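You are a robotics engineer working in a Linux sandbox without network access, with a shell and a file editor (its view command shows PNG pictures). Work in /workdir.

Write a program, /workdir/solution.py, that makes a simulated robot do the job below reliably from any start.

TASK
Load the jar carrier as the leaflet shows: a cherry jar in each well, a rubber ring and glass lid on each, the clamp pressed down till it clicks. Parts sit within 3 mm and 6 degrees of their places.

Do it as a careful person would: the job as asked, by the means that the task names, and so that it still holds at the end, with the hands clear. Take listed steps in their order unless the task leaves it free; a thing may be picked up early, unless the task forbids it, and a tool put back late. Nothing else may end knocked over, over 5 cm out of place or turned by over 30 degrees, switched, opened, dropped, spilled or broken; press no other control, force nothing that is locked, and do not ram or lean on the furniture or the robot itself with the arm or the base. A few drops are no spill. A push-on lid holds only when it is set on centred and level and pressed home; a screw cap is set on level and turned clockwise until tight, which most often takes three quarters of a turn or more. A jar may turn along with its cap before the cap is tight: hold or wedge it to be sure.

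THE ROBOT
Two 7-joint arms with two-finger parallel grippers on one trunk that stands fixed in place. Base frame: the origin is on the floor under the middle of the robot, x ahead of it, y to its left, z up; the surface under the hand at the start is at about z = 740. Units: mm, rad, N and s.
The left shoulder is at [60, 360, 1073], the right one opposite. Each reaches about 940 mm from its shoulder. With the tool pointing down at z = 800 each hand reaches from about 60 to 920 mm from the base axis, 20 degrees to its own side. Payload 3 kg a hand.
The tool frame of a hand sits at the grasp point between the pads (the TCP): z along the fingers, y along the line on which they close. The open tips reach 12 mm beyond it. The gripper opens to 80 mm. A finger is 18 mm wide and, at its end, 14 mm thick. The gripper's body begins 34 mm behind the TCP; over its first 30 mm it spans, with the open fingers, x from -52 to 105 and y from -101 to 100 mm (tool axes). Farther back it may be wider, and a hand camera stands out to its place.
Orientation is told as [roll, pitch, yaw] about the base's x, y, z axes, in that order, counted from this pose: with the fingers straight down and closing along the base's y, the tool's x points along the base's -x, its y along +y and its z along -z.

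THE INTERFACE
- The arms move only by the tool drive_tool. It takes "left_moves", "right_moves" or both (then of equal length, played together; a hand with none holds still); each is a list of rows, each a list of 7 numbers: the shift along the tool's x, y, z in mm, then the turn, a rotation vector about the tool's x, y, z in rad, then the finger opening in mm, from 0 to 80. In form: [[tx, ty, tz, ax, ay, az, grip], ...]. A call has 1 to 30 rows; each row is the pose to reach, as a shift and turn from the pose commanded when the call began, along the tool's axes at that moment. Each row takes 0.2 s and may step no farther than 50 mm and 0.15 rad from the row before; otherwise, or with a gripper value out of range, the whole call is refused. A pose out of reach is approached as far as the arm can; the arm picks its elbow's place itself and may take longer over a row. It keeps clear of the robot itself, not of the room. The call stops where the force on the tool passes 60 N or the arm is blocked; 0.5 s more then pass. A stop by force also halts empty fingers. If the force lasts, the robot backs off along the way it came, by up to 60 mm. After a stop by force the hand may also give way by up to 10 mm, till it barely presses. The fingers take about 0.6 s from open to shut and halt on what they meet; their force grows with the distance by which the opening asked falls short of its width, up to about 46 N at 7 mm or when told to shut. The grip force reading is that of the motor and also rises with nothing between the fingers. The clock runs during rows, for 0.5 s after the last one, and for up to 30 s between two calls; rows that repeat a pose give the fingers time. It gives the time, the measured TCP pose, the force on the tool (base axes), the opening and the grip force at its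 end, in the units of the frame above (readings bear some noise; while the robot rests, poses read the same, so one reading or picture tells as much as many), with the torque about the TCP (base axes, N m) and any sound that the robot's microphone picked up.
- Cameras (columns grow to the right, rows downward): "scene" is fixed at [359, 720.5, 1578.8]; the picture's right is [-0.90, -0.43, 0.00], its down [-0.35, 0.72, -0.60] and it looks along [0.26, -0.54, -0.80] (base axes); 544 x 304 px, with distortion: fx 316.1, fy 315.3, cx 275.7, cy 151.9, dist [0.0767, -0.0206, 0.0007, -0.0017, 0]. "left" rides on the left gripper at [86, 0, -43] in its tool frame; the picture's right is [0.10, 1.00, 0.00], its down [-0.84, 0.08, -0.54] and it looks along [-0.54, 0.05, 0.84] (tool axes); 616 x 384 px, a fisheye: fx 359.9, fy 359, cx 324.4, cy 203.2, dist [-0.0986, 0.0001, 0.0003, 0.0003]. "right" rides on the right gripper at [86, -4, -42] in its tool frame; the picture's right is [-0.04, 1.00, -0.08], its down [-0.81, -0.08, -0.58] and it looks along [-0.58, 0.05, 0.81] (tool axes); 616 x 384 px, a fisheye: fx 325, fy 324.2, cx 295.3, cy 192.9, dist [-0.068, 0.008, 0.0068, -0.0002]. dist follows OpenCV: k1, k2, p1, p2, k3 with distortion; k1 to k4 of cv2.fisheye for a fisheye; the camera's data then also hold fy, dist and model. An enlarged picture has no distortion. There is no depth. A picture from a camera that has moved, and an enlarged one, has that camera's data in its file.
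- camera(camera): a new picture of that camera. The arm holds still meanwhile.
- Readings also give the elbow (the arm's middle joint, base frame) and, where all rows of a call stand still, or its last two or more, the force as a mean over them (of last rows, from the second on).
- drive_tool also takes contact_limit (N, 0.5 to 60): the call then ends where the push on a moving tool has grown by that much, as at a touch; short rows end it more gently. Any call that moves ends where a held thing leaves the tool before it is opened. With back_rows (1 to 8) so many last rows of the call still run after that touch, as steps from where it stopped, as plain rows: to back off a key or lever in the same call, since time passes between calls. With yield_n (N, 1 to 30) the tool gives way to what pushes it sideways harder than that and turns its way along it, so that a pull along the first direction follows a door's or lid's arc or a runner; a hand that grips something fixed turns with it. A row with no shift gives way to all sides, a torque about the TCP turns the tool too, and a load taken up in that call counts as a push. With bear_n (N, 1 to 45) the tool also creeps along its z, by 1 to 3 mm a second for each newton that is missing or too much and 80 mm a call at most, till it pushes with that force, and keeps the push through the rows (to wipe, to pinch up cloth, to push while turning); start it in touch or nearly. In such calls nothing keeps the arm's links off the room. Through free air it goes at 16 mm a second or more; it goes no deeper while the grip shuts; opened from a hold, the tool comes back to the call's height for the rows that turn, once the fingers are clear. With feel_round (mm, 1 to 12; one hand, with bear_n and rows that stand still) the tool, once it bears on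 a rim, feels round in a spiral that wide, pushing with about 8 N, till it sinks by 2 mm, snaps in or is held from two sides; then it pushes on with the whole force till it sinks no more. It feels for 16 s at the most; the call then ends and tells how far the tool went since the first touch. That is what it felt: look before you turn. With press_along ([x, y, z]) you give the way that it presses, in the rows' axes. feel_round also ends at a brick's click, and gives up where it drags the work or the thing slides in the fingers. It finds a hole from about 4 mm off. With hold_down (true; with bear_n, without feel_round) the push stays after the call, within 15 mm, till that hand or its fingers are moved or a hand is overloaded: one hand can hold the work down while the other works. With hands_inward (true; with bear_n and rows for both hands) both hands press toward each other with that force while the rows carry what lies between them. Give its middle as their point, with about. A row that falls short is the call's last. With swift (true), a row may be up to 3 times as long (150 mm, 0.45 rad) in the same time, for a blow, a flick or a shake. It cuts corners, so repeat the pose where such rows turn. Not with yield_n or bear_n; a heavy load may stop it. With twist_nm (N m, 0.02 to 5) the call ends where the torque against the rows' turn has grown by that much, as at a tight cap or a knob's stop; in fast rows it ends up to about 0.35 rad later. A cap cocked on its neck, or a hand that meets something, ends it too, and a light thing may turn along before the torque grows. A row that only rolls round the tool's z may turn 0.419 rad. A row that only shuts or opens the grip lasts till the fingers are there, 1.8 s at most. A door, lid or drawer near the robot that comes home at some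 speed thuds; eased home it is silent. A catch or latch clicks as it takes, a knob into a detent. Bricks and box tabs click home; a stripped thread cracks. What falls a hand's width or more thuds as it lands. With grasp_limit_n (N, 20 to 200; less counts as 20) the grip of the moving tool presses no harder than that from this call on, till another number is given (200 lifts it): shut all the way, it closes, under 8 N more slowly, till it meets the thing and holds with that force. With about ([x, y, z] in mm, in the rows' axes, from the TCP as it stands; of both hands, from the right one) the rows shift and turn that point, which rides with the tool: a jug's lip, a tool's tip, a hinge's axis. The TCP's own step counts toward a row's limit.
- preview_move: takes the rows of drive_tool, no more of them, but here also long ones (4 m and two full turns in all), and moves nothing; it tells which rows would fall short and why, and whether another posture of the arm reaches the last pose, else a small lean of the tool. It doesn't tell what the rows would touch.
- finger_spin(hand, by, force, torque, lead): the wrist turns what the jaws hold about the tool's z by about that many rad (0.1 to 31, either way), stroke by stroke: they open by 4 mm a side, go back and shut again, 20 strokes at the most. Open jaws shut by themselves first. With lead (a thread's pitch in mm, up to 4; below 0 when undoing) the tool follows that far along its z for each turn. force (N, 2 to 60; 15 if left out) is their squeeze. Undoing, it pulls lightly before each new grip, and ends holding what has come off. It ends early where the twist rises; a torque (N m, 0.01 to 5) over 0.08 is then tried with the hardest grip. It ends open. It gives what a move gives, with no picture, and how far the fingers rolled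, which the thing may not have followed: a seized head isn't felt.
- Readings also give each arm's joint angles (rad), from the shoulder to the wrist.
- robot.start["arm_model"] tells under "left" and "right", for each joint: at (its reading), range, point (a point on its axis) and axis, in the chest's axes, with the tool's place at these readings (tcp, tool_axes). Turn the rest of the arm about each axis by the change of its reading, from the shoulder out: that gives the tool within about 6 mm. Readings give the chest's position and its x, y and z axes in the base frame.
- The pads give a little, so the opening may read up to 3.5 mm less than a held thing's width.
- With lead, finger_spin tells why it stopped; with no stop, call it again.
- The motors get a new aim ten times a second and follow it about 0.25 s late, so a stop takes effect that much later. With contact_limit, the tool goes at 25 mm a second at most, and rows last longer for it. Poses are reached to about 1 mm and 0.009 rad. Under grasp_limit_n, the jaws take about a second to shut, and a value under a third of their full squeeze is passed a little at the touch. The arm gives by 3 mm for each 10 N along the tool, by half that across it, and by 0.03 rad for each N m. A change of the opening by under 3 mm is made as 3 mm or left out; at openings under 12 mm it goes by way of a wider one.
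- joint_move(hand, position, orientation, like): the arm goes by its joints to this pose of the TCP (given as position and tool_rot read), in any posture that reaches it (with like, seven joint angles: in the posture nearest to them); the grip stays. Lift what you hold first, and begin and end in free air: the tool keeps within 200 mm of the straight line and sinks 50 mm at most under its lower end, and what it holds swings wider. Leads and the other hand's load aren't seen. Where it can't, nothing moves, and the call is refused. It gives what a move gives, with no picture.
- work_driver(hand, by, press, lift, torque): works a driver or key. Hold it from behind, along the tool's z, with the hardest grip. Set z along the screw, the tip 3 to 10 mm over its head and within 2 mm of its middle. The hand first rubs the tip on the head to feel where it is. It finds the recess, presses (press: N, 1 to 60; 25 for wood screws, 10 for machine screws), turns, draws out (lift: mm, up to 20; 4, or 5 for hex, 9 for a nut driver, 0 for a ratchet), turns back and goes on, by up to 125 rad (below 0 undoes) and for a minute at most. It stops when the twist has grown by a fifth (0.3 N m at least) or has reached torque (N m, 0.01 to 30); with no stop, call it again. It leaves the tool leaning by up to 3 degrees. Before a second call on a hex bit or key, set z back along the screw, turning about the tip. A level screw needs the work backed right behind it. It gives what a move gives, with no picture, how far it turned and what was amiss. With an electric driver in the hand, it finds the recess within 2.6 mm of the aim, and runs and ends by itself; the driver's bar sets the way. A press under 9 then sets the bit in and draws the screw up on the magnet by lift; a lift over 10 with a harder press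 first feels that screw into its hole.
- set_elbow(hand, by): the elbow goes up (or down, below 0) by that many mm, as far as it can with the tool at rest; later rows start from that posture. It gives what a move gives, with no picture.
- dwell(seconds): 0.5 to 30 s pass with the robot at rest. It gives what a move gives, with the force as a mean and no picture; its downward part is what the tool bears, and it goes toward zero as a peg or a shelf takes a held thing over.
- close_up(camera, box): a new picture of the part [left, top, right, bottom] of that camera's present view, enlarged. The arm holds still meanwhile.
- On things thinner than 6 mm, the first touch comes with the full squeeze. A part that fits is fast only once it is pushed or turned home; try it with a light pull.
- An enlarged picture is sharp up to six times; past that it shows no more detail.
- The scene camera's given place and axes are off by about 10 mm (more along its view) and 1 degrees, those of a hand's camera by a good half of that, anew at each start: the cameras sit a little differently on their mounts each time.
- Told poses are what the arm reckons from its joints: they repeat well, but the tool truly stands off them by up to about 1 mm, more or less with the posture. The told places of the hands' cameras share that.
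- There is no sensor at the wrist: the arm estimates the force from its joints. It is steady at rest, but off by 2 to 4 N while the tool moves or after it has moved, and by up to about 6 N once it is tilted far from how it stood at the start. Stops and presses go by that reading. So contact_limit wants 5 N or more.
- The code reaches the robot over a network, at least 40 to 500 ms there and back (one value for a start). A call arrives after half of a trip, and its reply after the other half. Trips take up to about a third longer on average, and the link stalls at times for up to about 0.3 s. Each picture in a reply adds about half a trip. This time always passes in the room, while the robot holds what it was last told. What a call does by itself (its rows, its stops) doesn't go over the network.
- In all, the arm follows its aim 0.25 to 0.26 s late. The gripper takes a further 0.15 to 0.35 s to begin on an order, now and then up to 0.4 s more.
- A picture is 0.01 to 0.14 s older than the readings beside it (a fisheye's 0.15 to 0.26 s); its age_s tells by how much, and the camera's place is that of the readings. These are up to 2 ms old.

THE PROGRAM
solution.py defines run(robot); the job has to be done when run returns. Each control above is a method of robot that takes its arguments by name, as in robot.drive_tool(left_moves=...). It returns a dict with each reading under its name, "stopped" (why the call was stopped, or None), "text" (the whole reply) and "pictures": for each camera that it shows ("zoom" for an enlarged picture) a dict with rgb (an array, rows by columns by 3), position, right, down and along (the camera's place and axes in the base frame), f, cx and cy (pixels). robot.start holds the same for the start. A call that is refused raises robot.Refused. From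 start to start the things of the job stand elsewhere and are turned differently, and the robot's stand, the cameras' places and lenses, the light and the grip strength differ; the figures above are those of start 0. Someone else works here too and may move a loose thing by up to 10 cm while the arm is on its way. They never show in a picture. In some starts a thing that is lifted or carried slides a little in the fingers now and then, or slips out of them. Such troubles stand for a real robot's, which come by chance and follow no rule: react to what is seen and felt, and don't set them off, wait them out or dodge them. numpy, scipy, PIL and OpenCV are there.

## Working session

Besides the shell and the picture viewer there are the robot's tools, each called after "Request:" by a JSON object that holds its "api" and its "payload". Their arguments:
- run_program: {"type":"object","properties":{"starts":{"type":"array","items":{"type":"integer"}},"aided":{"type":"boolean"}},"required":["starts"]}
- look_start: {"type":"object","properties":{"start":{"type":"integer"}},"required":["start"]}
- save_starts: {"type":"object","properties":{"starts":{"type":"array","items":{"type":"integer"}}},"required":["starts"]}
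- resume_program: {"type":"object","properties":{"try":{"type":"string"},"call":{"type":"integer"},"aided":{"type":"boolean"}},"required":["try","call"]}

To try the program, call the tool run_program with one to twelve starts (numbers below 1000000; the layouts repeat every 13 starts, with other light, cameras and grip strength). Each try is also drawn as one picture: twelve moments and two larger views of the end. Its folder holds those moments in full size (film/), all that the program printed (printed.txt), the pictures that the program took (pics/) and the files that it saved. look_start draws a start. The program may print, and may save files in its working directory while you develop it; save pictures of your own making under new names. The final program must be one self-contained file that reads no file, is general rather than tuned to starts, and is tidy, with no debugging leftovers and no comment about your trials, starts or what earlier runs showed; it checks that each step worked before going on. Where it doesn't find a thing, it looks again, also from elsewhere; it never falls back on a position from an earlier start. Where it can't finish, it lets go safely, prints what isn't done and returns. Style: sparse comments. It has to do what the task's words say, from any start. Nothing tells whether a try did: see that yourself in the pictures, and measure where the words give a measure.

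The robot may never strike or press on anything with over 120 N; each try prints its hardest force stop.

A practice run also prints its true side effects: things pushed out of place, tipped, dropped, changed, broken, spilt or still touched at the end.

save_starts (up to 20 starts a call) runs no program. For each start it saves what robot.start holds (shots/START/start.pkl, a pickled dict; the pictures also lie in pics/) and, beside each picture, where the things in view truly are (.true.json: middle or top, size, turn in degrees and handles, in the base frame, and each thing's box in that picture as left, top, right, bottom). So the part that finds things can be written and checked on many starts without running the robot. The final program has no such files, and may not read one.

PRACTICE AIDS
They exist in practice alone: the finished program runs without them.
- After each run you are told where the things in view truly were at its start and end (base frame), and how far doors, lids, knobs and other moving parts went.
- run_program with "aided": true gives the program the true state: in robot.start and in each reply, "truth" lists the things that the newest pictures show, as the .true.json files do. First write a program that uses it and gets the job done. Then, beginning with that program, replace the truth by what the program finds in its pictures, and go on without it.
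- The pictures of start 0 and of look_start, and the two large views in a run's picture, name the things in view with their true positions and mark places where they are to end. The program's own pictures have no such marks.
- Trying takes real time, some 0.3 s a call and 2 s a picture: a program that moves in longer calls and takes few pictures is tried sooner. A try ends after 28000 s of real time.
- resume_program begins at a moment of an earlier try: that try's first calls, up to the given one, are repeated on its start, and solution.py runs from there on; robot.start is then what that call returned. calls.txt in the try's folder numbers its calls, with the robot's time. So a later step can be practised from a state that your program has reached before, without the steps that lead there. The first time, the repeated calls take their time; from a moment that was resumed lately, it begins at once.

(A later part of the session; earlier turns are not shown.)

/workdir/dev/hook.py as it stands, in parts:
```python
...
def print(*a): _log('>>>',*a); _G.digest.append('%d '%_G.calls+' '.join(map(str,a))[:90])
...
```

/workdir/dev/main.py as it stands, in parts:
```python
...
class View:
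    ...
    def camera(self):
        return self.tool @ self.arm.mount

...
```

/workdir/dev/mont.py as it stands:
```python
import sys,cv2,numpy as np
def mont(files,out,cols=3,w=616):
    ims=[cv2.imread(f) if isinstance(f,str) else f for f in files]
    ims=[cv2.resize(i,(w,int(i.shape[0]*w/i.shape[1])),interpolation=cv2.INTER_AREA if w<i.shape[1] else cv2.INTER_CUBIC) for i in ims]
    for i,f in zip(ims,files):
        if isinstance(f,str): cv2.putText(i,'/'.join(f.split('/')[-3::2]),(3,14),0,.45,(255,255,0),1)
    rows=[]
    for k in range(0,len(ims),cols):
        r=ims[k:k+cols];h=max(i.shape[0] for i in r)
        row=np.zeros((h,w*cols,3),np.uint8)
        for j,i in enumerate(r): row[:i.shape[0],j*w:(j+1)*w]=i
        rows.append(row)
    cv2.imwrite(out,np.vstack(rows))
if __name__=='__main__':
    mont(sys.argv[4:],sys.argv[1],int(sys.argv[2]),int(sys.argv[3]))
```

Request:
{"api": "run_program", "payload": {"starts": [4005,4006,4007,4008,4009,4010,4011,4012,4013,4014,4015,4016]}}

```text
start 4005: the program ran to its end; ended at 683 s after 327 calls; force stops 1, the hardest at 60 N; side effects: none; picture: runs/031_start4005/film.png
truly, at the start (base frame, mm): jar carrier middle [513.0, 199.0, 804.0], turned -69.0 degrees; cherry jar middle [359.0, 370.0, 778.0], turned 95.0 degrees; rubber ring middle [362.0, -38.0, 742.0], turned -117.0 degrees; glass lid middle [349.0, 177.0, 748.0], turned -72.0 degrees; cherry jar middle [316.0, 470.0, 778.0], turned 139.0 degrees; rubber ring middle [442.0, -109.0, 742.0], turned 60.0 degrees; glass lid middle [560.0, -207.0, 748.0], turned 16.0 degrees; cherry jar middle [687.0, 276.0, 778.0], turned -162.0 degrees; rubber ring middle [751.0, -20.0, 742.0], turned -157.0 degrees; glass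 lid middle [730.0, -129.0, 748.0], turned -97.0 degrees; cherry jar middle [552.0, 407.0, 778.0], turned -86.0 degrees; rubber ring middle [911.0, -179.0, 742.0], turned -48.0 degrees; glass lid middle [527.0, -117.0, 748.0], turned 68.0 degrees; lid clamp middle [545.0, 551.0, 755.0], turned -88.0 degrees; ring stand middle [531.0, 13.0, 751.0], turned -80.0 degrees; leaflet middle [833.0, 323.0, 870.0], turned -81.0 degrees
truly, at the end (base frame, mm): jar carrier middle [513.0, 199.0, 804.0], turned -69.0 degrees; cherry jar middle [487.0, 140.0, 783.0], turned -4.0 degrees; rubber ring middle [572.0, 174.0, 812.0], turned -112.0 degrees; glass lid middle [572.0, 174.0, 821.0], turned -50.0 degrees; cherry jar middle [454.0, 224.0, 783.0], turned -35.0 degrees; rubber ring middle [541.0, 257.0, 812.0], turned 36.0 degrees; glass lid middle [455.0, 224.0, 821.0], turned 52.0 degrees; cherry jar middle [572.0, 174.0, 783.0], turned -140.0 degrees; rubber ring middle [487.0, 141.0, 812.0], turned -128.0 degrees; glass lid middle [487.0, 141.0, 821.0], turned -31.0 degrees; cherry jar middle [540.0, 257.0, 783.0], turned 175.0 degrees; rubber ring middle [454.0, 224.0, 812.0], turned -42.0 degrees; glass lid middle [540.0, 257.0, 821.0], turned 89.0 degrees; lid clamp middle [513.0, 199.0, 843.0], turned -158.0 degrees
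323 The carrier is loaded and the clamp has clicked.

start 4006: the program ran to its end; ended at 869 s after 370 calls; force stops 0; side effects: none; picture: runs/031_start4006/film.png
truly, at the start (base frame, mm): jar carrier middle [575.0, 301.0, 794.0], turned -87.0 degrees; cherry jar middle [339.0, 418.0, 768.0], turned -157.0 degrees; rubber ring middle [543.0, -166.0, 735.0], turned 180.0 degrees; glass lid middle [405.0, 193.0, 740.0], turned -90.0 degrees; cherry jar middle [368.0, 628.0, 768.0], turned -18.0 degrees; rubber ring middle [735.0, -123.0, 735.0], turned -13.0 degrees; glass lid middle [507.0, -104.0, 740.0], turned -170.0 degrees; cherry jar middle [421.0, 474.0, 768.0], turned -52.0 degrees; rubber ring middle [636.0, -184.0, 735.0], turned -131.0 degrees; glass lid middle [660.0, 19.0, 740.0], turned 64.0 degrees; cherry jar middle [364.0, 320.0, 768.0], turned 96.0 degrees; rubber ring middle [860.0, -30.0, 735.0], turned -24.0 degrees; glass lid middle [501.0, -15.0, 740.0], turned 19.0 degrees; lid clamp middle [558.0, 540.0, 747.0], turned -78.0 degrees; ring stand middle [527.0, 103.0, 744.0], turned -71.0 degrees; leaflet middle [862.0, 306.0, 856.0], turned -85.0 degrees
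truly, at the end (base frame, mm): jar carrier middle [575.0, 301.0, 794.0], turned -87.0 degrees; cherry jar middle [535.0, 256.0, 773.0], turned 26.0 degrees; rubber ring middle [535.0, 256.0, 801.0], turned -178.0 degrees; glass lid middle [622.0, 260.0, 809.0], turned -132.0 degrees; cherry jar middle [530.0, 342.0, 773.0], turned 15.0 degrees; rubber ring middle [617.0, 348.0, 801.0], turned 20.0 degrees; glass lid middle [530.0, 342.0, 809.0], turned -123.0 degrees; cherry jar middle [617.0, 348.0, 773.0], turned -49.0 degrees; rubber ring middle [530.0, 342.0, 801.0], turned -144.0 degrees; glass lid middle [617.0, 348.0, 809.0], turned 38.0 degrees; cherry jar middle [622.0, 260.0, 773.0], turned 174.0 degrees; rubber ring middle [622.0, 259.0, 801.0], turned -116.0 degrees; glass lid middle [536.0, 256.0, 809.0], turned 98.0 degrees; lid clamp middle [575.0, 301.0, 831.0], turned -87.0 degrees
253 Setback: the lid is not in the fingers; 366 The carrier is loaded and the clamp has clicked.

start 4007: the program ran to its end; ended at 791 s after 338 calls; force stops 0; side effects: none; picture: runs/031_start4007/film.png
truly, at the start (base frame, mm): jar carrier middle [622.0, 295.0, 793.0], turned 1.0 degrees; cherry jar middle [433.0, 382.0, 767.0], turned -132.0 degrees; rubber ring middle [416.0, 301.0, 732.0], turned -146.0 degrees; glass lid middle [458.0, -17.0, 737.0], turned -6.0 degrees; cherry jar middle [470.0, 518.0, 767.0], turned -109.0 degrees; rubber ring middle [767.0, -5.0, 732.0], turned -26.0 degrees; glass lid middle [386.0, 13.0, 737.0], turned 13.0 degrees; cherry jar middle [429.0, 680.0, 767.0], turned 25.0 degrees; rubber ring middle [505.0, -187.0, 732.0], turned 78.0 degrees; glass lid middle [542.0, 1.0, 737.0], turned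 -145.0 degrees; cherry jar middle [524.0, 704.0, 767.0], turned -164.0 degrees; rubber ring middle [402.0, 205.0, 732.0], turned 146.0 degrees; glass lid middle [623.0, -59.0, 737.0], turned 135.0 degrees; lid clamp middle [697.0, 574.0, 745.0], turned 106.0 degrees; ring stand middle [554.0, 115.0, 741.0], turned 97.0 degrees; leaflet middle [883.0, 309.0, 864.0], turned -87.0 degrees
truly, at the end (base frame, mm): jar carrier middle [622.0, 295.0, 793.0], turned 1.0 degrees; cherry jar middle [667.0, 252.0, 772.0], turned -71.0 degrees; rubber ring middle [668.0, 253.0, 800.0], turned -177.0 degrees; glass lid middle [666.0, 342.0, 809.0], turned 41.0 degrees; cherry jar middle [666.0, 341.0, 772.0], turned -122.0 degrees; rubber ring middle [577.0, 251.0, 800.0], turned -24.0 degrees; glass lid middle [576.0, 340.0, 809.0], turned -1.0 degrees; cherry jar middle [577.0, 340.0, 772.0], turned -36.0 degrees; rubber ring middle [576.0, 340.0, 800.0], turned 45.0 degrees; glass lid middle [668.0, 253.0, 809.0], turned -114.0 degrees; cherry jar middle [577.0, 251.0, 772.0], turned -43.0 degrees; rubber ring middle [667.0, 341.0, 800.0], turned 163.0 degrees; glass lid middle [577.0, 251.0, 809.0], turned 139.0 degrees; lid clamp middle [622.0, 295.0, 831.0], turned 91.0 degrees
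114 Setback: the jar is not where it was; 334 The carrier is loaded and the clamp has clicked.

start 4008: the program ran to its end; ended at 951 s after 469 calls; force stops 0; side effects: none; picture: runs/031_start4008/film.png
truly, at the start (base frame, mm): jar carrier middle [516.0, 239.0, 803.0], turned -83.0 degrees; cherry jar middle [321.0, 365.0, 778.0], turned 159.0 degrees; rubber ring middle [548.0, -60.0, 743.0], turned -13.0 degrees; glass lid middle [389.0, 111.0, 749.0], turned 60.0 degrees; cherry jar middle [388.0, 441.0, 778.0], turned 7.0 degrees; rubber ring middle [860.0, -22.0, 743.0], turned 64.0 degrees; glass lid middle [544.0, -166.0, 749.0], turned -144.0 degrees; cherry jar middle [322.0, 578.0, 778.0], turned -3.0 degrees; rubber ring middle [669.0, -104.0, 743.0], turned 138.0 degrees; glass lid middle [454.0, -41.0, 749.0], turned 157.0 degrees; cherry jar middle [657.0, 438.0, 778.0], turned -21.0 degrees; rubber ring middle [330.0, 220.0, 743.0], turned 68.0 degrees; glass lid middle [715.0, 82.0, 749.0], turned -162.0 degrees; lid clamp middle [481.0, 581.0, 756.0], turned 172.0 degrees; ring stand middle [519.0, 53.0, 752.0], turned 101.0 degrees; leaflet middle [870.0, 303.0, 865.0], turned -76.0 degrees
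truly, at the end (base frame, mm): jar carrier middle [517.0, 239.0, 803.0], turned -83.0 degrees; cherry jar middle [567.0, 201.0, 783.0], turned 166.0 degrees; rubber ring middle [556.0, 287.0, 810.0], turned 40.0 degrees; glass lid middle [567.0, 202.0, 819.0], turned 67.0 degrees; cherry jar middle [556.0, 288.0, 783.0], turned -91.0 degrees; rubber ring middle [468.0, 276.0, 810.0], turned 21.0 degrees; glass lid middle [468.0, 278.0, 819.0], turned -122.0 degrees; cherry jar middle [468.0, 277.0, 783.0], turned -56.0 degrees; rubber ring middle [478.0, 189.0, 810.0], turned 145.0 degrees; glass lid middle [478.0, 189.0, 819.0], turned -122.0 degrees; cherry jar middle [479.0, 189.0, 783.0], turned -13.0 degrees; rubber ring middle [567.0, 202.0, 810.0], turned 43.0 degrees; glass lid middle [556.0, 287.0, 819.0], turned -170.0 degrees; lid clamp middle [517.0, 239.0, 841.0], turned 97.0 degrees
108 Setback: the jar is not where it was; 148 Setback: no jar is in sight; 239 Setback: the ring is not in the fingers; 274 Setback: the ring is not in the fingers; 465 The carrier is loaded and the clamp has clicked.

start 4009: the program ran to its end; ended at 1015 s after 447 calls; force stops 0; side effects: none; picture: runs/031_start4009/film.png
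truly, at the start (base frame, mm): jar carrier middle [582.0, 362.0, 810.0], turned -99.0 degrees; cherry jar middle [408.0, 399.0, 783.0], turned -3.0 degrees; rubber ring middle [347.0, 42.0, 746.0], turned 42.0 degrees; glass lid middle [391.0, 252.0, 752.0], turned 117.0 degrees; cherry jar middle [295.0, 561.0, 783.0], turned 158.0 degrees; rubber ring middle [480.0, -204.0, 747.0], turned -49.0 degrees; glass lid middle [462.0, -78.0, 752.0], turned -90.0 degrees; cherry jar middle [424.0, 510.0, 783.0], turned -33.0 degrees; rubber ring middle [577.0, 24.0, 747.0], turned 66.0 degrees; glass lid middle [554.0, -102.0, 752.0], turned -45.0 degrees; cherry jar middle [363.0, 661.0, 783.0], turned -67.0 degrees; rubber ring middle [764.0, 124.0, 747.0], turned 102.0 degrees; glass lid middle [688.0, 23.0, 752.0], turned 98.0 degrees; lid clamp middle [534.0, 697.0, 760.0], turned 89.0 degrees; leaflet middle [849.0, 425.0, 880.0], turned -81.0 degrees; ring stand middle [534.0, 166.0, 757.0], turned -72.0 degrees
truly, at the end (base frame, mm): jar carrier middle [582.0, 362.0, 810.0], turned -99.0 degrees; cherry jar middle [636.0, 401.0, 788.0], turned 34.0 degrees; rubber ring middle [542.0, 416.0, 818.0], turned 124.0 degrees; glass lid middle [592.0, 385.0, 789.0], turned -106.0 degrees; cherry jar middle [542.0, 415.0, 788.0], turned -131.0 degrees; rubber ring middle [529.0, 322.0, 818.0], turned -86.0 degrees; glass lid middle [620.0, 308.0, 827.0], turned -54.0 degrees; cherry jar middle [621.0, 308.0, 788.0], turned -11.0 degrees; rubber ring middle [620.0, 308.0, 818.0], turned 29.0 degrees; glass lid middle [543.0, 416.0, 827.0], turned -54.0 degrees; cherry jar middle [529.0, 322.0, 788.0], turned -1.0 degrees; rubber ring middle [637.0, 401.0, 818.0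], turned 133.0 degrees; glass lid middle [637.0, 401.0, 827.0], turned 104.0 degrees; lid clamp middle [534.0, 697.0, 760.0], turned 89.0 degrees
225 Setback: the lid is not where it was; 304 Setback: no lid is in sight; 333 Setback: no lid is in sight; 361 Setback: the lid is not where it was; 389 Setback: no lid is in sight; 415 Setback: no lid is in sight; 443 Setback: the lid is not where it was; 443 Stopped after too many setbacks. Not loaded: 1 x lid, 1 x clamp.

start 4010: the program ran to its end; ended at 608 s after 314 calls; force stops 0; side effects: none; picture: runs/031_start4010/film.png
truly, at the start (base frame, mm): jar carrier middle [499.0, 311.0, 805.0], turned -94.0 degrees; cherry jar middle [439.0, 473.0, 779.0], turned -155.0 degrees; rubber ring middle [390.0, -10.0, 744.0], turned -179.0 degrees; glass lid middle [340.0, 242.0, 750.0], turned -23.0 degrees; cherry jar middle [287.0, 572.0, 779.0], turned 30.0 degrees; rubber ring middle [694.0, 160.0, 744.0], turned -149.0 degrees; glass lid middle [450.0, -144.0, 750.0], turned 105.0 degrees; cherry jar middle [374.0, 580.0, 779.0], turned 101.0 degrees; rubber ring middle [761.0, 92.0, 744.0], turned 88.0 degrees; glass lid middle [506.0, 1.0, 750.0], turned -139.0 degrees; cherry jar middle [323.0, 351.0, 779.0], turned 82.0 degrees; rubber ring middle [650.0, 433.0, 744.0], turned -148.0 degrees; glass lid middle [615.0, 0.0, 750.0], turned -58.0 degrees; lid clamp middle [603.0, 575.0, 757.0], turned -68.0 degrees; ring stand middle [506.0, 112.0, 753.0], turned -74.0 degrees
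truly, at the end (base frame, mm): jar carrier middle [499.0, 311.0, 805.0], turned -95.0 degrees; cherry jar middle [548.0, 353.0, 784.0], turned -129.0 degrees; rubber ring middle [459.0, 359.0, 813.0], turned -140.0 degrees; glass lid middle [548.0, 354.0, 821.0], turned -27.0 degrees; cherry jar middle [451.0, 270.0, 784.0], turned 86.0 degrees; rubber ring middle [541.0, 262.0, 813.0], turned -152.0 degrees; glass lid middle [451.0, 270.0, 821.0], turned 174.0 degrees; cherry jar middle [459.0, 360.0, 784.0], turned -158.0 degrees; rubber ring middle [451.0, 270.0, 813.0], turned 85.0 degrees; glass lid middle [542.0, 262.0, 821.0], turned -159.0 degrees; cherry jar middle [541.0, 262.0, 784.0], turned 3.0 degrees; rubber ring middle [548.0, 354.0, 813.0], turned -122.0 degrees; glass lid middle [459.0, 360.0, 821.0], turned -63.0 degrees; lid clamp middle [499.0, 311.0, 844.0], turned -94.0 degrees
310 The carrier is loaded and the clamp has clicked.

start 4011: the program ran to its end; ended at 851 s after 342 calls; force stops 0; side effects: none; picture: runs/031_start4011/film.png
truly, at the start (base frame, mm): jar carrier middle [686.0, 149.0, 796.0], turned -99.0 degrees; cherry jar middle [511.0, 238.0, 769.0], turned -55.0 degrees; rubber ring middle [826.0, -25.0, 732.0], turned 172.0 degrees; glass lid middle [665.0, -276.0, 738.0], turned -23.0 degrees; cherry jar middle [522.0, 376.0, 769.0], turned 118.0 degrees; rubber ring middle [760.0, -110.0, 732.0], turned -80.0 degrees; glass lid middle [482.0, -119.0, 738.0], turned -64.0 degrees; cherry jar middle [636.0, 355.0, 769.0], turned -84.0 degrees; rubber ring middle [717.0, -206.0, 732.0], turned -141.0 degrees; glass lid middle [656.0, -116.0, 738.0], turned -106.0 degrees; cherry jar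 middle [555.0, 508.0, 769.0], turned 40.0 degrees; rubber ring middle [842.0, -197.0, 732.0], turned -126.0 degrees; glass lid middle [568.0, -239.0, 738.0], turned 99.0 degrees; lid clamp middle [889.0, 432.0, 745.0], turned 2.0 degrees; ring stand middle [630.0, -11.0, 742.0], turned -94.0 degrees
truly, at the end (base frame, mm): jar carrier middle [686.0, 149.0, 796.0], turned -99.0 degrees; cherry jar middle [741.0, 188.0, 774.0], turned -65.0 degrees; rubber ring middle [742.0, 188.0, 804.0], turned 126.0 degrees; glass lid middle [632.0, 108.0, 813.0], turned -2.0 degrees; cherry jar middle [647.0, 204.0, 774.0], turned -161.0 degrees; rubber ring middle [726.0, 94.0, 804.0], turned -108.0 degrees; glass lid middle [726.0, 94.0, 813.0], turned -103.0 degrees; cherry jar middle [726.0, 94.0, 774.0], turned -169.0 degrees; rubber ring middle [647.0, 204.0, 804.0], turned -3.0 degrees; glass lid middle [742.0, 188.0, 813.0], turned -115.0 degrees; cherry jar middle [632.0, 109.0, 774.0], turned 106.0 degrees; rubber ring middle [632.0, 109.0, 804.0], turned -122.0 degrees; glass lid middle [647.0, 204.0, 813.0], turned -60.0 degrees; lid clamp middle [686.0, 149.0, 836.0], turned 81.0 degrees
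338 The carrier is loaded and the clamp has clicked.

start 4012: the program ran to its end; ended at 836 s after 358 calls; force stops 0; side effects: none; picture: runs/031_start4012/film.png
truly, at the start (base frame, mm): jar carrier middle [532.0, 331.0, 792.0], turned -78.0 degrees; cherry jar middle [451.0, 765.0, 768.0], turned 62.0 degrees; rubber ring middle [573.0, 76.0, 736.0], turned -147.0 degrees; glass lid middle [448.0, 27.0, 741.0], turned -92.0 degrees; cherry jar middle [354.0, 325.0, 768.0], turned -151.0 degrees; rubber ring middle [720.0, 294.0, 736.0], turned 101.0 degrees; glass lid middle [468.0, -80.0, 741.0], turned 169.0 degrees; cherry jar middle [442.0, 595.0, 768.0], turned -101.0 degrees; rubber ring middle [625.0, -68.0, 736.0], turned -27.0 degrees; glass lid middle [676.0, -1.0, 741.0], turned 6.0 degrees; cherry jar middle [401.0, 504.0, 768.0], turned 77.0 degrees; rubber ring middle [861.0, 37.0, 736.0], turned 24.0 degrees; glass lid middle [657.0, 75.0, 741.0], turned 134.0 degrees; lid clamp middle [638.0, 549.0, 747.0], turned -41.0 degrees; ring stand middle [517.0, 171.0, 746.0], turned -82.0 degrees
truly, at the end (base frame, mm): jar carrier middle [532.0, 331.0, 792.0], turned -78.0 degrees; cherry jar middle [483.0, 363.0, 773.0], turned 58.0 degrees; rubber ring middle [564.0, 380.0, 799.0], turned 152.0 degrees; glass lid middle [565.0, 381.0, 806.0], turned -94.0 degrees; cherry jar middle [581.0, 299.0, 773.0], turned -168.0 degrees; rubber ring middle [581.0, 299.0, 799.0], turned 55.0 degrees; glass lid middle [483.0, 363.0, 806.0], turned 167.0 degrees; cherry jar middle [501.0, 282.0, 773.0], turned -14.0 degrees; rubber ring middle [501.0, 282.0, 799.0], turned -9.0 degrees; glass lid middle [500.0,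 283.0, 806.0], turned 4.0 degrees; cherry jar middle [564.0, 380.0, 773.0], turned 134.0 degrees; rubber ring middle [484.0, 363.0, 799.0], turned -145.0 degrees; glass lid middle [581.0, 300.0, 806.0], turned 116.0 degrees; lid clamp middle [532.0, 331.0, 827.0], turned 12.0 degrees
214 Setback: the ring is not in the fingers; 354 The carrier is loaded and the clamp has clicked.

start 4013: the program ran to its end; ended at 919 s after 409 calls; force stops 0; side effects: none; picture: runs/031_start4013/film.png
truly, at the start (base frame, mm): jar carrier middle [741.0, 218.0, 803.0], turned -88.0 degrees; cherry jar middle [502.0, 355.0, 777.0], turned -80.0 degrees; rubber ring middle [504.0, 248.0, 743.0], turned 36.0 degrees; glass lid middle [575.0, -96.0, 748.0], turned -59.0 degrees; cherry jar middle [460.0, 527.0, 777.0], turned -77.0 degrees; rubber ring middle [517.0, 165.0, 743.0], turned -152.0 degrees; glass lid middle [544.0, -167.0, 748.0], turned -168.0 degrees; cherry jar middle [573.0, 440.0, 777.0], turned -20.0 degrees; rubber ring middle [849.0, -212.0, 743.0], turned 18.0 degrees; glass lid middle [683.0, -274.0, 748.0], turned -86.0 degrees; cherry jar middle [634.0, 601.0, 777.0], turned -106.0 degrees; rubber ring middle [859.0, 10.0, 743.0], turned -174.0 degrees; glass lid middle [687.0, -99.0, 748.0], turned -96.0 degrees; lid clamp middle [755.0, 476.0, 755.0], turned -77.0 degrees; ring stand middle [655.0, 3.0, 752.0], turned -88.0 degrees
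truly, at the end (base frame, mm): jar carrier middle [740.0, 218.0, 803.0], turned -88.0 degrees; cherry jar middle [787.0, 175.0, 782.0], turned -92.0 degrees; rubber ring middle [700.0, 172.0, 810.0], turned 50.0 degrees; glass lid middle [782.0, 262.0, 819.0], turned -76.0 degrees; cherry jar middle [695.0, 261.0, 782.0], turned -164.0 degrees; rubber ring middle [787.0, 175.0, 810.0], turned -163.0 degrees; glass lid middle [699.0, 171.0, 819.0], turned 71.0 degrees; cherry jar middle [782.0, 263.0, 782.0], turned 27.0 degrees; rubber ring middle [695.0, 261.0, 810.0], turned -10.0 degrees; glass lid middle [695.0, 261.0, 819.0], turned -84.0 degrees; cherry jar middle [699.0, 171.0, 782.0], turned 17.0 degrees; rubber ring middle [782.0, 263.0, 810.0], turned -70.0 degrees; glass lid middle [787.0, 174.0, 819.0], turned -108.0 degrees; lid clamp middle [740.0, 218.0, 841.0], turned -87.0 degrees
286 Setback: the lid is not in the fingers; 345 slid lid [-1.8 -0.5 -5.9]; 405 The carrier is loaded and the clamp has clicked.

start 4014: the program ran to its end; ended at 798 s after 344 calls; force stops 0; side effects: none; picture: runs/031_start4014/film.png
truly, at the start (base frame, mm): jar carrier middle [750.0, 64.0, 808.0], turned -19.0 degrees; cherry jar middle [809.0, 411.0, 783.0], turned -154.0 degrees; rubber ring middle [499.0, -152.0, 749.0], turned 55.0 degrees; glass lid middle [564.0, -196.0, 754.0], turned 157.0 degrees; cherry jar middle [569.0, 189.0, 783.0], turned -13.0 degrees; rubber ring middle [600.0, -405.0, 749.0], turned 44.0 degrees; glass lid middle [449.0, -251.0, 754.0], turned -15.0 degrees; cherry jar middle [558.0, 105.0, 783.0], turned -129.0 degrees; rubber ring middle [734.0, -430.0, 749.0], turned -63.0 degrees; glass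 lid middle [555.0, 34.0, 754.0], turned -126.0 degrees; cherry jar middle [712.0, 220.0, 783.0], turned -23.0 degrees; rubber ring middle [831.0, -354.0, 749.0], turned -108.0 degrees; glass lid middle [848.0, -175.0, 754.0], turned -3.0 degrees; lid clamp middle [813.0, 264.0, 761.0], turned -102.0 degrees; ring stand middle [605.0, -77.0, 758.0], turned -100.0 degrees
truly, at the end (base frame, mm): jar carrier middle [750.0, 64.0, 808.0], turned -19.0 degrees; cherry jar middle [696.0, 37.0, 788.0], turned -113.0 degrees; rubber ring middle [806.0, 92.0, 815.0], turned 127.0 degrees; glass lid middle [723.0, 120.0, 824.0], turned 168.0 degrees; cherry jar middle [723.0, 121.0, 788.0], turned 59.0 degrees; rubber ring middle [723.0, 120.0, 815.0], turned -171.0 degrees; glass lid middle [696.0, 37.0, 824.0], turned 26.0 degrees; cherry jar middle [777.0, 9.0, 788.0], turned 167.0 degrees; rubber ring middle [695.0, 37.0, 815.0], turned -173.0 degrees; glass lid middle [807.0, 92.0, 824.0], turned -115.0 degrees; cherry jar middle [806.0, 92.0, 788.0], turned -42.0 degrees; rubber ring middle [776.0, 9.0, 815.0], turned -157.0 degrees; glass lid middle [777.0, 8.0, 824.0], turned -6.0 degrees; lid clamp middle [750.0, 64.0, 845.0], turned -109.0 degrees
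123 Setback: the fingers did not get round the jar; 340 The carrier is loaded and the clamp has clicked.

start 4015: the program ran to its end; ended at 846 s after 368 calls; force stops 0; side effects: none; picture: runs/031_start4015/film.png
truly, at the start (base frame, mm): jar carrier middle [668.0, 145.0, 812.0], turned -77.0 degrees; cherry jar middle [462.0, 360.0, 786.0], turned -145.0 degrees; rubber ring middle [678.0, -269.0, 751.0], turned 142.0 degrees; glass lid middle [502.0, 105.0, 757.0], turned -51.0 degrees; cherry jar middle [463.0, 246.0, 786.0], turned -40.0 degrees; rubber ring middle [667.0, -143.0, 751.0], turned -116.0 degrees; glass lid middle [433.0, -178.0, 757.0], turned -80.0 degrees; cherry jar middle [577.0, 324.0, 786.0], turned 75.0 degrees; rubber ring middle [846.0, -130.0, 751.0], turned 114.0 degrees; glass lid middle [549.0, -160.0, 757.0], turned -39.0 degrees; cherry jar middle [505.0, 481.0, 786.0], turned 51.0 degrees; rubber ring middle [829.0, -219.0, 751.0], turned 167.0 degrees; glass lid middle [499.0, -341.0, 757.0], turned 134.0 degrees; lid clamp middle [674.0, 490.0, 764.0], turned 23.0 degrees; ring stand middle [520.0, -22.0, 760.0], turned -101.0 degrees; leaflet middle [940.0, 163.0, 893.0], turned -91.0 degrees
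truly, at the end (base frame, mm): jar carrier middle [667.0, 145.0, 812.0], turned -77.0 degrees; cherry jar middle [635.0, 92.0, 791.0], turned -27.0 degrees; rubber ring middle [615.0, 179.0, 819.0], turned -86.0 degrees; glass lid middle [722.0, 111.0, 828.0], turned -67.0 degrees; cherry jar middle [701.0, 199.0, 791.0], turned -132.0 degrees; rubber ring middle [722.0, 112.0, 819.0], turned -45.0 degrees; glass lid middle [635.0, 93.0, 828.0], turned -66.0 degrees; cherry jar middle [722.0, 112.0, 791.0], turned 73.0 degrees; rubber ring middle [701.0, 199.0, 819.0], turned 117.0 degrees; glass lid middle [700.0, 199.0, 828.0], turned -26.0 degrees; cherry jar middle [614.0, 178.0, 791.0], turned -10.0 degrees; rubber ring middle [635.0, 92.0, 819.0], turned -131.0 degrees; glass lid middle [615.0, 179.0, 828.0], turned 147.0 degrees; lid clamp middle [667.0, 145.0, 850.0], turned 14.0 degrees
165 Setback: the ring is not in the fingers; 364 The carrier is loaded and the clamp has clicked.

start 4016: the program ran to its end; ended at 924 s after 402 calls; force stops 0; side effects: none; picture: runs/031_start4016/film.png
truly, at the start (base frame, mm): jar carrier middle [513.0, 396.0, 799.0], turned -64.0 degrees; cherry jar middle [403.0, 555.0, 772.0], turned -83.0 degrees; rubber ring middle [400.0, 116.0, 736.0], turned 13.0 degrees; glass lid middle [769.0, 164.0, 742.0], turned 92.0 degrees; cherry jar middle [393.0, 750.0, 772.0], turned 81.0 degrees; rubber ring middle [652.0, -44.0, 736.0], turned 66.0 degrees; glass lid middle [555.0, -83.0, 742.0], turned 147.0 degrees; cherry jar middle [328.0, 503.0, 772.0], turned -69.0 degrees; rubber ring middle [390.0, 252.0, 736.0], turned 82.0 degrees; glass lid middle [601.0, 58.0, 742.0], turned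 18.0 degrees; cherry jar middle [366.0, 351.0, 772.0], turned -63.0 degrees; rubber ring middle [551.0, 553.0, 736.0], turned 66.0 degrees; glass lid middle [491.0, 45.0, 742.0], turned 95.0 degrees; lid clamp middle [546.0, 713.0, 749.0], turned 76.0 degrees; ring stand middle [555.0, 203.0, 745.0], turned -77.0 degrees
truly, at the end (base frame, mm): jar carrier middle [514.0, 396.0, 799.0], turned -64.0 degrees; cherry jar middle [536.0, 458.0, 778.0], turned 169.0 degrees; rubber ring middle [492.0, 334.0, 807.0], turned 11.0 degrees; glass lid middle [575.0, 374.0, 816.0], turned 102.0 degrees; cherry jar middle [452.0, 417.0, 778.0], turned 16.0 degrees; rubber ring middle [453.0, 417.0, 807.0], turned 44.0 degrees; glass lid middle [452.0, 416.0, 816.0], turned 157.0 degrees; cherry jar middle [492.0, 334.0, 778.0], turned 47.0 degrees; rubber ring middle [536.0, 458.0, 807.0], turned 138.0 degrees; glass lid middle [537.0, 459.0, 816.0], turned 45.0 degrees; cherry jar middle [576.0, 374.0, 778.0], turned -72.0 degrees; rubber ring middle [575.0, 374.0, 807.0], turned 78.0 degrees; glass lid middle [492.0, 334.0, 816.0], turned 31.0 degrees; lid clamp middle [514.0, 396.0, 838.0], turned 115.0 degrees
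77 Setback: the jar is not in the fingers; 266 Setback: the lid is not in the fingers; 317 Setback: the lid is not where it was; 398 The carrier is loaded and the clamp has clicked.
```

```bash
cd /workdir; grep -n "" runs/031_start4009/log.txt | awk -F: '{l[NR]=$0} /load lid/ && !s {s=NR} END {for(i=s;i<s+40;i++) print l[i]}' | cut -c1-190; echo; tail -12 runs/031_start4005/log.txt | cut -c1-190; grep -A1 "take_stock" runs/031_start4008/log.txt | grep " stock" | cut -c1-150
```

```text
102:[203 452s] load lid 0
103:   fit 209 inspect lid q 0.98 moved [ 1.6 -1.7  0. ] at [389.1 250.8 752.1] tilt 0.0
104:[209 471s] pick lid[389. 251. 745.] left cost 1 lean 0
105:   lower 211 left 0.4 xy [-0.2 -0. ] z 12.4 F [-2.5, -0.1, 2.2] stopped in row 24 
106:   -> w 58.0 rot [-0.2  0.  45.2]
107:[214 485s] put left 0
108:   fit 216 check_hold lid q 0.98 moved [ 0.5 -0.1 -0.7] at [632.4 399.5 866.6] tilt 1.1
109:   fit 217 check_seat jar q 0.92 moved [1.6 0.6 0.2] at [634.8 399.4 788. ] tilt 0.0
110:   lower 219 left -0.6 xy [0.8 0.2] z 88.8 F [-0.4, -0.3, 0.1] stopped in row 15 
111:   fit 225 inspect lid q 0.32 moved [-4.   2.3  4.5] at [672.5 383.  868.6] tilt 6.1
112:>>> Setback: the lid is not where it was
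113:   fit 232 check_carrier carrier q 0.97 moved [-0.4  0.7  1.2] at [579.9 360.9 811. ] tilt 0.0
114:[253 566s] take_stock 
115:   stock clamp(532,697) lid(682,22) lid(550,-102) lid(460,-77) carrier(579,360) table 744.7 scale 1.060 []
116:[253 566s] load lid 0
117:   fit 259 inspect lid q 0.97 moved [ 3.6  0.2 -0.3] at [686.1  22.7 751.7] tilt 0.0
118:[259 581s] pick lid[686.  23. 745.] left cost 1 lean 0
119:   lower 261 left 0.2 xy [-0.2  0.1] z 12.2 F [-0.2, 0.6, -0.2] stopped in row 26 
120:   -> w 58.4 rot [ -0.1   0.  -15.1]
121:[264 595s] put left 0
122:   fit 266 check_hold lid q 0.96 moved [ 0.6 -0.1 -0.8] at [632.8 398.9 867.6] tilt 1.1
123:   fit 267 check_seat jar q 0.72 moved [ 2.6  0.8 -0. ] at [635.5 400.3 787.8] tilt 0.0
124:   lower 269 left -0.5 xy [ 0.4 -0.4] z 88.4 F [-0.6, -0.2, -0.8] stopped in row 15 
125:   fit 272 check_seated lid q 0.94 moved [ 0.2 -0.5 -0.3] at [635.6 399.8 825.9] tilt 0.2
126:[272 611s] load lid 3
127:   fit 275 inspect lid q 0.98 moved [-0.5 -0.2 -0.2] at [459.5 -77.7 751.8] tilt 0.0
128:[275 619s] pick lid[459. -78. 745.] left cost 1 lean 0
129:   lower 277 left 0.3 xy [-0.1  0.5] z 12.3 F [-0.4, -0.2, -1.1] stopped in row 26 
130:   -> w 58.2 rot [ -0.2   0.1 -45.2]
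131:[280 633s] put left 3
132:   fit 282 check_hold lid q 0.99 moved [ 1.2  0.  -0.8] at [619.3 307.8 867.9] tilt 1.2
133:   fit 283 check_seat jar q 0.98 moved [ 0.7 -0.5 -0.1] at [619.2 307.5 787.8] tilt 0.0
134:   lower 285 left -0.4 xy [ 0.7 -0. ] z 88.2 F [0.0, 0.3, -1.2] stopped in row 14 
135:   fit 288 check_seated lid q 0.97 moved [-0.5  0.2 -0.3] at [618.7 307.7 825.9] tilt 0.3
136:[288 648s] load lid 1
137:   fit 291 inspect lid q 0.98 moved [ 2.3  0.4 -0.4] at [ 552.3 -102.1  751.7] tilt 0.0
138:[291 656s] pick lid[ 552. -102.  745.] left cost 3 lean 0
139:   lower 293 left 0.0 xy [0.4 0.2] z 12.0 F [0.4, 0.7, -0.2] stopped in row 27 
140:   -> w 58.2 rot [-0.1  0.7  0. ]
141:[296 670s] put left 1

[309 646s] put left None
   fit 311 check_hold clamp q 0.79 moved [ 0.2  0.2 -0.2] at [511.2 198.6 917.1] tilt 0.4
   fit 312 check_seat carrier q 0.91 moved [0.7 0.2 0.8] at [513.5 198.8 805.7] tilt 0.0
   lower 314 left 0.8 xy [-0.3  0.5] z 104.9 F [-2.0, -1.1, 0.2] stopped in row 25 
[314 658s] press left
   lower 315 left -0.2 xy [ 0.1 -0.3] z 104.7 F [-1.0, -0.5, -1.1] stopped in row 10 
   lower 317 left 0.0 xy [0.1 0. ] z 104.7 F [-1.7, 1.1, -1.7] stopped in row 14 
   ! 319 stopped in row 16 (left hand): the force on the tool passed its limit at 60 N (the readings are from after the stop); the commanded pose is now the measured one ['heard: snap']
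   lower 319 left -2.1 xy [ 0.3 -0.5] z 102.8 F [-2.9, -1.8, 1.7] stopped in row 16 
   fit 323 check_seated clamp q 0.87 moved [-0.1  0.2 -0.7] at [513.4 199.  842.9] tilt 0.1
>>> The carrier is loaded and the clamp has clicked.
cpu 16 real 946
   stock jar(655,437) jar(317,365) jar(317,575) jar(382,440) clamp(472,582) ring(665,-105) ring(542,-60) ring(325,220) ring(855,-22) lid(447,-40) lid(
   stock jar(660,435) jar(320,362) jar(322,575) jar(387,440) clamp(477,585) ring(667,-105) ring(547,-60) ring(330,220) ring(860,-22) lid(450,-42) lid(
   stock jar(560,447) clamp(482,585) ring(667,-105) ring(547,-60) ring(860,-22) ring(327,220) lid(712,80) lid(450,-40) lid(542,-167) lid(387,110) carr
   stock jar(320,575) clamp(477,585) ring(330,217) ring(667,-105) ring(547,-60) ring(857,-22) lid(390,112) lid(710,82) lid(452,-40) lid(540,-165) carr
   stock clamp(477,585) ring(662,-105) ring(860,-22) lid(450,-42) lid(540,-165) lid(710,80) lid(390,110) carrier(515,239) table 742.5 scale 1.004 []
   stock clamp(480,582) ring(670,-100) ring(860,-22) lid(450,-40) lid(712,80) lid(542,-167) lid(387,110) carrier(515,239) table 742.5 scale 1.004 []
```

```bash
cd /workdir; ls runs/031_start4009/pics | grep png | sed 's/.png//;s/_zoom//;s/_right/R/;s/_left/L/' | tr '\n' ' ' | cut -c150-500; echo; grep -n "fit\|>>>\|stock" runs/031_start4008/log.txt | sed -n 14,28p | cut -c1-170
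```

```text
35 136 141 145 152 153 158 162 170 171 178 182 189 190 198 202 210 211 219 226 233 234 242 249 256 257 263 266 273 279R 281R 283R 285R 290L 292L 294L 296L 299 302 310 311 316 320 327 328 333 337 344 345 350 358 363R 365R 367R 371R 375L 377L 379L 381L 385 391R 393R 395R 397R 401L 403L 405L 407L 411 418 423R 425R 428R 430R 434L 436L 438L 440L 444 450R

39:   fit 100 check_seat carrier q 0.80 moved [0.8 2.  0.4] at [516.6 240.8 804.7] tilt 0.0
41:   fit 105 check_seated jar q 0.93 moved [ 0.5 -0.2 -0. ] at [554.8 290.  783.8] tilt 0.3
43:   fit 108 inspect jar q 0.04 moved [-0.4  0.1  0. ] at [689.1 407.1 778.4] tilt 0.0
44:   fit 108 inspect jar q 0.38 moved [ 2.1 -6.   0.1] at [614.3 371.2 792.5] tilt 0.4
45:>>> Setback: the jar is not where it was
46:   fit 115 check_carrier carrier q 0.86 moved [-1.5 -0.8 -0.4] at [515.  240.  803.8] tilt 0.0
47:[133 282s] take_stock 
48:   stock jar(560,447) clamp(482,585) ring(667,-105) ring(547,-60) ring(860,-22) ring(327,220) lid(712,80) lid(450,-40) lid(542,-167) lid(387,110) carrier(515,239) tabl
50:   fit 136 inspect jar q 0.99 moved [1.9 1.1 0.9] at [561.9 448.6 779.3] tilt 0.0
55:   fit 142 check_hold jar q 0.99 moved [ 0.4  0.1 -0. ] at [477.4 190.5 831.4] tilt 0.4
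56:   fit 143 check_seat carrier q 0.84 moved [-0.  -1.5  0.7] at [515.  238.5 804.9] tilt 0.0
58:   fit 148 check_seated jar q 0.97 moved [ 0.7  0.2 -0. ] at [477.8 189.4 784.1] tilt 0.2
60:>>> Setback: no jar is in sight
61:   fit 155 check_carrier carrier q 0.89 moved [0.4 0.6 1. ] at [515.4 239.1 805.3] tilt 0.0
64:[177 365s] take_stock 
```

```bash
cd /workdir; P=runs/031_start4009/pics; python dev/mont.py pics/m4009.png 3 500 $P/256_zoom.png $P/257_zoom.png $P/263_zoom.png $P/266_zoom.png $P/273_zoom.png $P/358_zoom.png
```

```text
(no output)
```

View /workdir/pics/m4009.png

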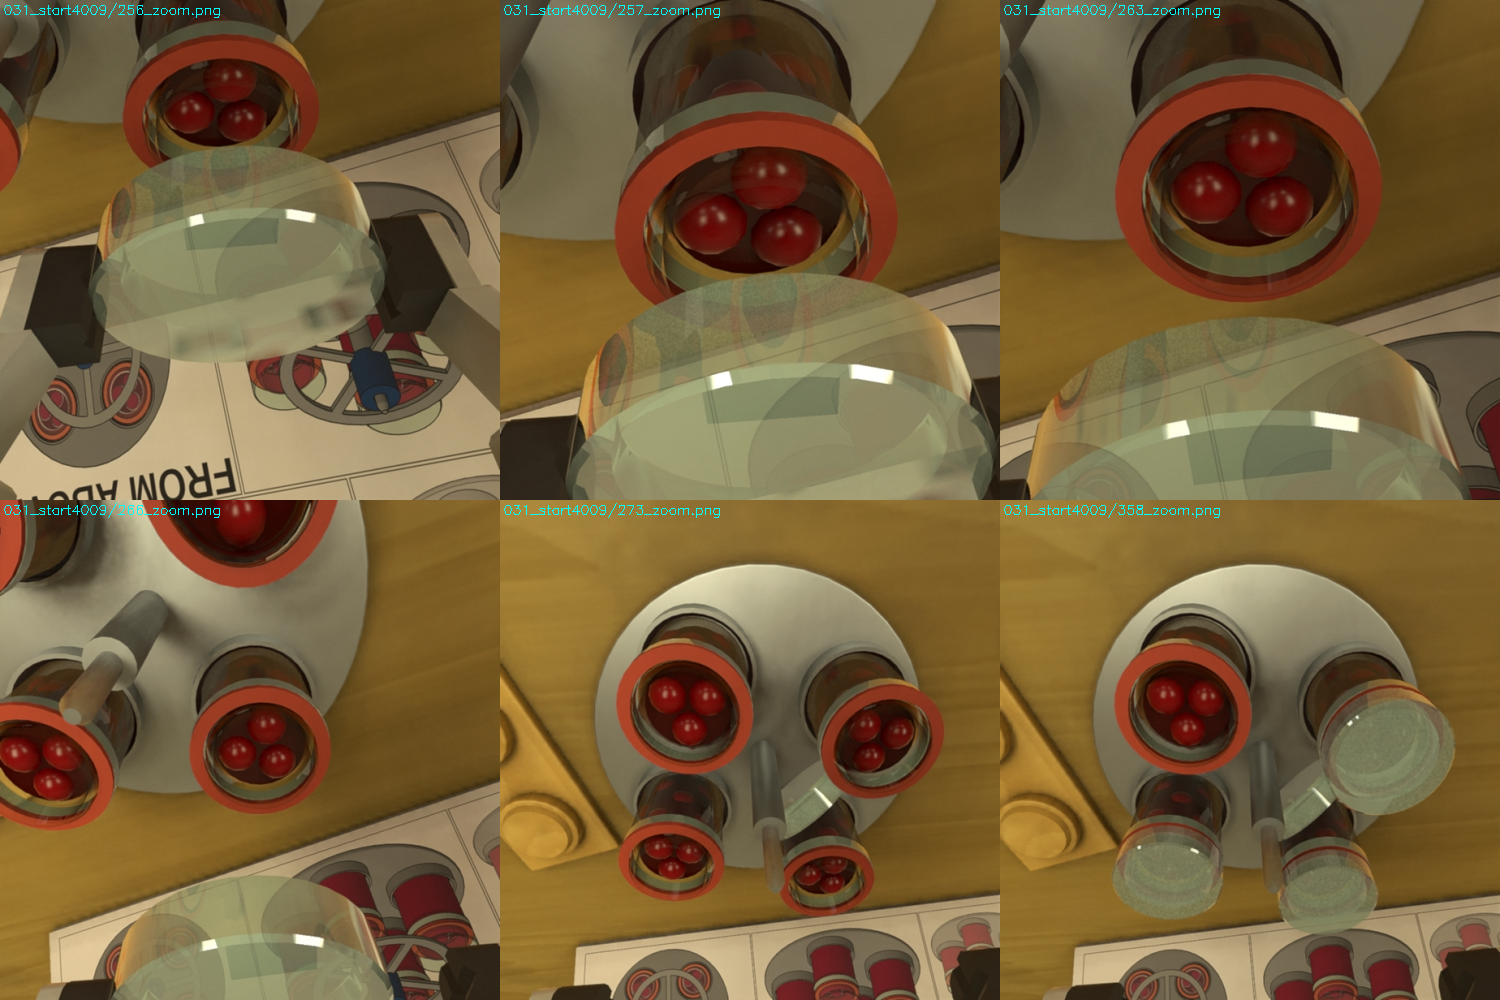

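```bash
cd /workdir; sed -n 212,232p runs/031_start4009/calls.txt | tr '\n' ';'; cat > solution.py <<'E'
def run(robot):
    def show(r):
        print([l for l in r["text"].split("\n") if l.startswith(("left_p", "left_g", "left_w", "stop", "heard")) or ":" not in l[:25]])
    show(robot.start)
    robot.camera(camera="left")
    r = robot.close_up(camera="left", box=[170, 130, 470, 384])
    print([t for t in r["truth"] if t["name"] == "glass lid"])
    show(robot.drive_tool(left_moves=[[0, 0, 0, 0, 0, 0, 80]] * 3))
    robot.close_up(camera="left", box=[170, 130, 470, 384])
E
```

```text
212 481.7 s drive_tool;213 483.7 s drive_tool;214 484.9 s drive_tool;215 489.4 s drive_tool;216 489.8 s close_up;217 490.4 s close_up;218 492.6 s drive_tool;219 496.4 s drive_tool;220 498.0 s drive_tool;221 499.6 s drive_tool;222 500.0 s close_up;223 501.7 s drive_tool;224 503.9 s drive_tool;225 504.2 s close_up;226 506.3 s drive_tool;227 508.1 s drive_tool;228 511.0 s drive_tool;229 512.9 s joint_move;230 515.7 s joint_move;231 519.5 s drive_tool;232 519.8 s close_up;
```

Request:
{"api": "resume_program", "payload": {"try": "031_start4009", "call": 221, "aided": true}}

```text
start 4009: the program ran to its end; ended at 503 s after 4 calls; force stops 0; side effects: cherry lid0 is still touched; picture: runs/032_start4009/film.png
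truly, at the start (base frame, mm): jar carrier middle [582.0, 362.0, 810.0], turned -99.0 degrees; cherry jar middle [408.0, 399.0, 783.0], turned -3.0 degrees; rubber ring middle [347.0, 42.0, 746.0], turned 42.0 degrees; glass lid middle [391.0, 252.0, 752.0], turned 117.0 degrees; cherry jar middle [295.0, 561.0, 783.0], turned 158.0 degrees; rubber ring middle [480.0, -204.0, 747.0], turned -49.0 degrees; glass lid middle [462.0, -78.0, 752.0], turned -90.0 degrees; cherry jar middle [424.0, 510.0, 783.0], turned -33.0 degrees; rubber ring middle [577.0, 24.0, 747.0], turned 66.0 degrees; glass lid middle [554.0, -102.0, 752.0], turned -45.0 degrees; cherry jar middle [363.0, 661.0, 783.0], turned -67.0 degrees; rubber ring middle [764.0, 124.0, 747.0], turned 102.0 degrees; glass lid middle [688.0, 23.0, 752.0], turned 98.0 degrees; lid clamp middle [534.0, 697.0, 760.0], turned 89.0 degrees; leaflet middle [849.0, 425.0, 880.0], turned -81.0 degrees; ring stand middle [534.0, 166.0, 757.0], turned -72.0 degrees
truly, at the end (base frame, mm): jar carrier middle [582.0, 362.0, 810.0], turned -99.0 degrees; cherry jar middle [635.0, 401.0, 788.0], turned 33.0 degrees; rubber ring middle [543.0, 415.0, 818.0], turned 124.0 degrees; glass lid middle [634.0, 390.0, 891.0], turned 65.0 degrees; cherry jar middle [543.0, 414.0, 788.0], turned -131.0 degrees; rubber ring middle [529.0, 322.0, 818.0], turned -86.0 degrees; glass lid middle [462.0, -78.0, 752.0], turned -90.0 degrees; cherry jar middle [621.0, 309.0, 788.0], turned -11.0 degrees; rubber ring middle [620.0, 309.0, 818.0], turned 29.0 degrees; glass lid middle [554.0, -102.0, 752.0], turned -45.0 degrees; cherry jar middle [529.0, 322.0, 788.0], turned -1.0 degrees; rubber ring middle [635.0, 401.0, 818.0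], turned 139.0 degrees; glass lid middle [688.0, 23.0, 752.0], turned 98.0 degrees; lid clamp middle [534.0, 697.0, 760.0], turned 89.0 degrees; leaflet middle [849.0, 425.0, 880.0], turned -81.0 degrees; ring stand middle [531.0, 172.0, 757.0], turned -71.0 degrees
['left_position: [635.5, 399.4, 898.7]', 'left_wrist_force: [0.1, 0.1, -1.9]', 'left_grip_width: 68.0', 'left_gripper_force: 0.1', "left joints allow a turn about the tool's z of: [4.014, -2.443]"]
[{'name': 'glass lid', 'centre': [635.0, 396.0, 891.0], 'size': [60.0, 60.0, 15.0], 'yaw': 65.0, 'tilt': 1, 'foot_top_z': [883.0, 899.0]}, {'name': 'glass lid', 'centre': [462.0, -78.0, 752.0], 'size': [60.0, 60.0, 15.0], 'yaw': -90.0, 'tilt': 0, 'foot_top_z': [745.0, 760.0]}, {'name': 'glass lid', 'centre': [554.0, -102.0, 752.0], 'size': [60.0, 60.0, 15.0], 'yaw': -45.0, 'tilt': 0, 'foot_top_z': [745.0, 760.0]}, {'name': 'glass lid', 'centre': [688.0, 23.0, 752.0], 'size': [60.0, 60.0, 15.0], 'yaw': 98.0, 'tilt': 0, 'foot_top_z': [745.0, 760.0]}]
['left_position: [635.7, 399.4, 898.3]', 'left_wrist_force: [0.0, 0.1, -2.0]', 'left_grip_width: 80.0', 'left_gripper_force: 0.0', "left joints allow a turn about the tool's z of: [4.014, -2.443]"]
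```

```bash
cd /workdir; cp dev/main.py solution.py; D=$(ls -d runs/*_start4009 | tail -1); python dev/mont.py pics/m28.png 3 530 $(ls $D/pics/*.png | tail -3)
```

```text
(no output)
```

View /workdir/pics/m28.png

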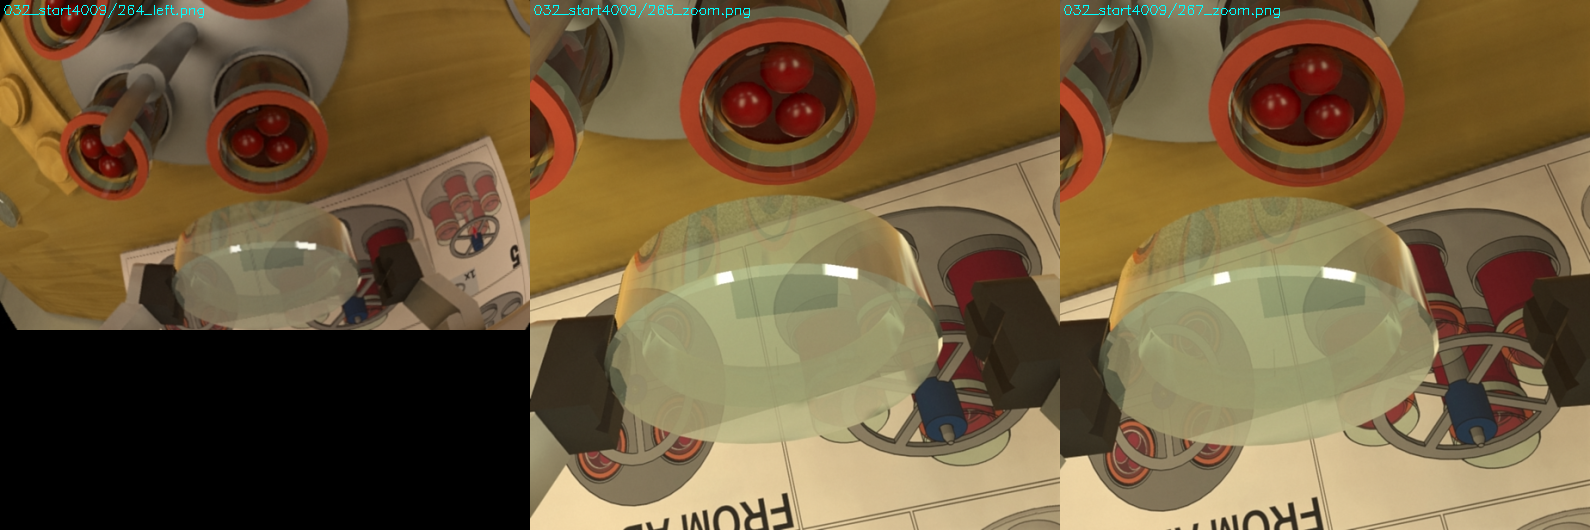

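```bash
cd /workdir; cat > solution.py <<'E'
def run(robot):
    def go(rows, **k):
        r = robot.drive_tool(left_moves=rows, **k)
        return r["left_position"], r["left_grip_width"], r["left_wrist_force"]
    def see(tag, *a):
        r = robot.camera(camera="left")
        print(tag, *a, [(t["name"][-3:], t["centre"], t.get("tilt")) for t in r["truth"] if t["name"] in ("glass lid", "cherry jar") and abs(t["centre"][0] - 635) + abs(t["centre"][1] - 400) < 60])
    see("shut", go([[0, 0, 0, 0, 0, 0, 0]] * 4, grasp_limit_n=20))
    go([[0, 0, z, 0, 0, 0, 0] for z in (25, 50, 50)])
    see("down", go([[0, 0, 1.3 * i, 0, 0, 0, 0] for i in range(1, 17)], contact_limit=7))
    see("open 68", go([[0, 0, 0, 0, 0, 0, 68]] * 2))
    see("open 74", go([[0, 0, 0, 0, 0, 0, 74]] * 2))
    see("open 80", go([[0, 0, 0, 0, 0, 0, 80]] * 2))
    see("up", go([[0, 0, -z, 0, 0, 0, 80] for z in (22, 44, 65, 65)]))
E
```

```text
(no output)
```

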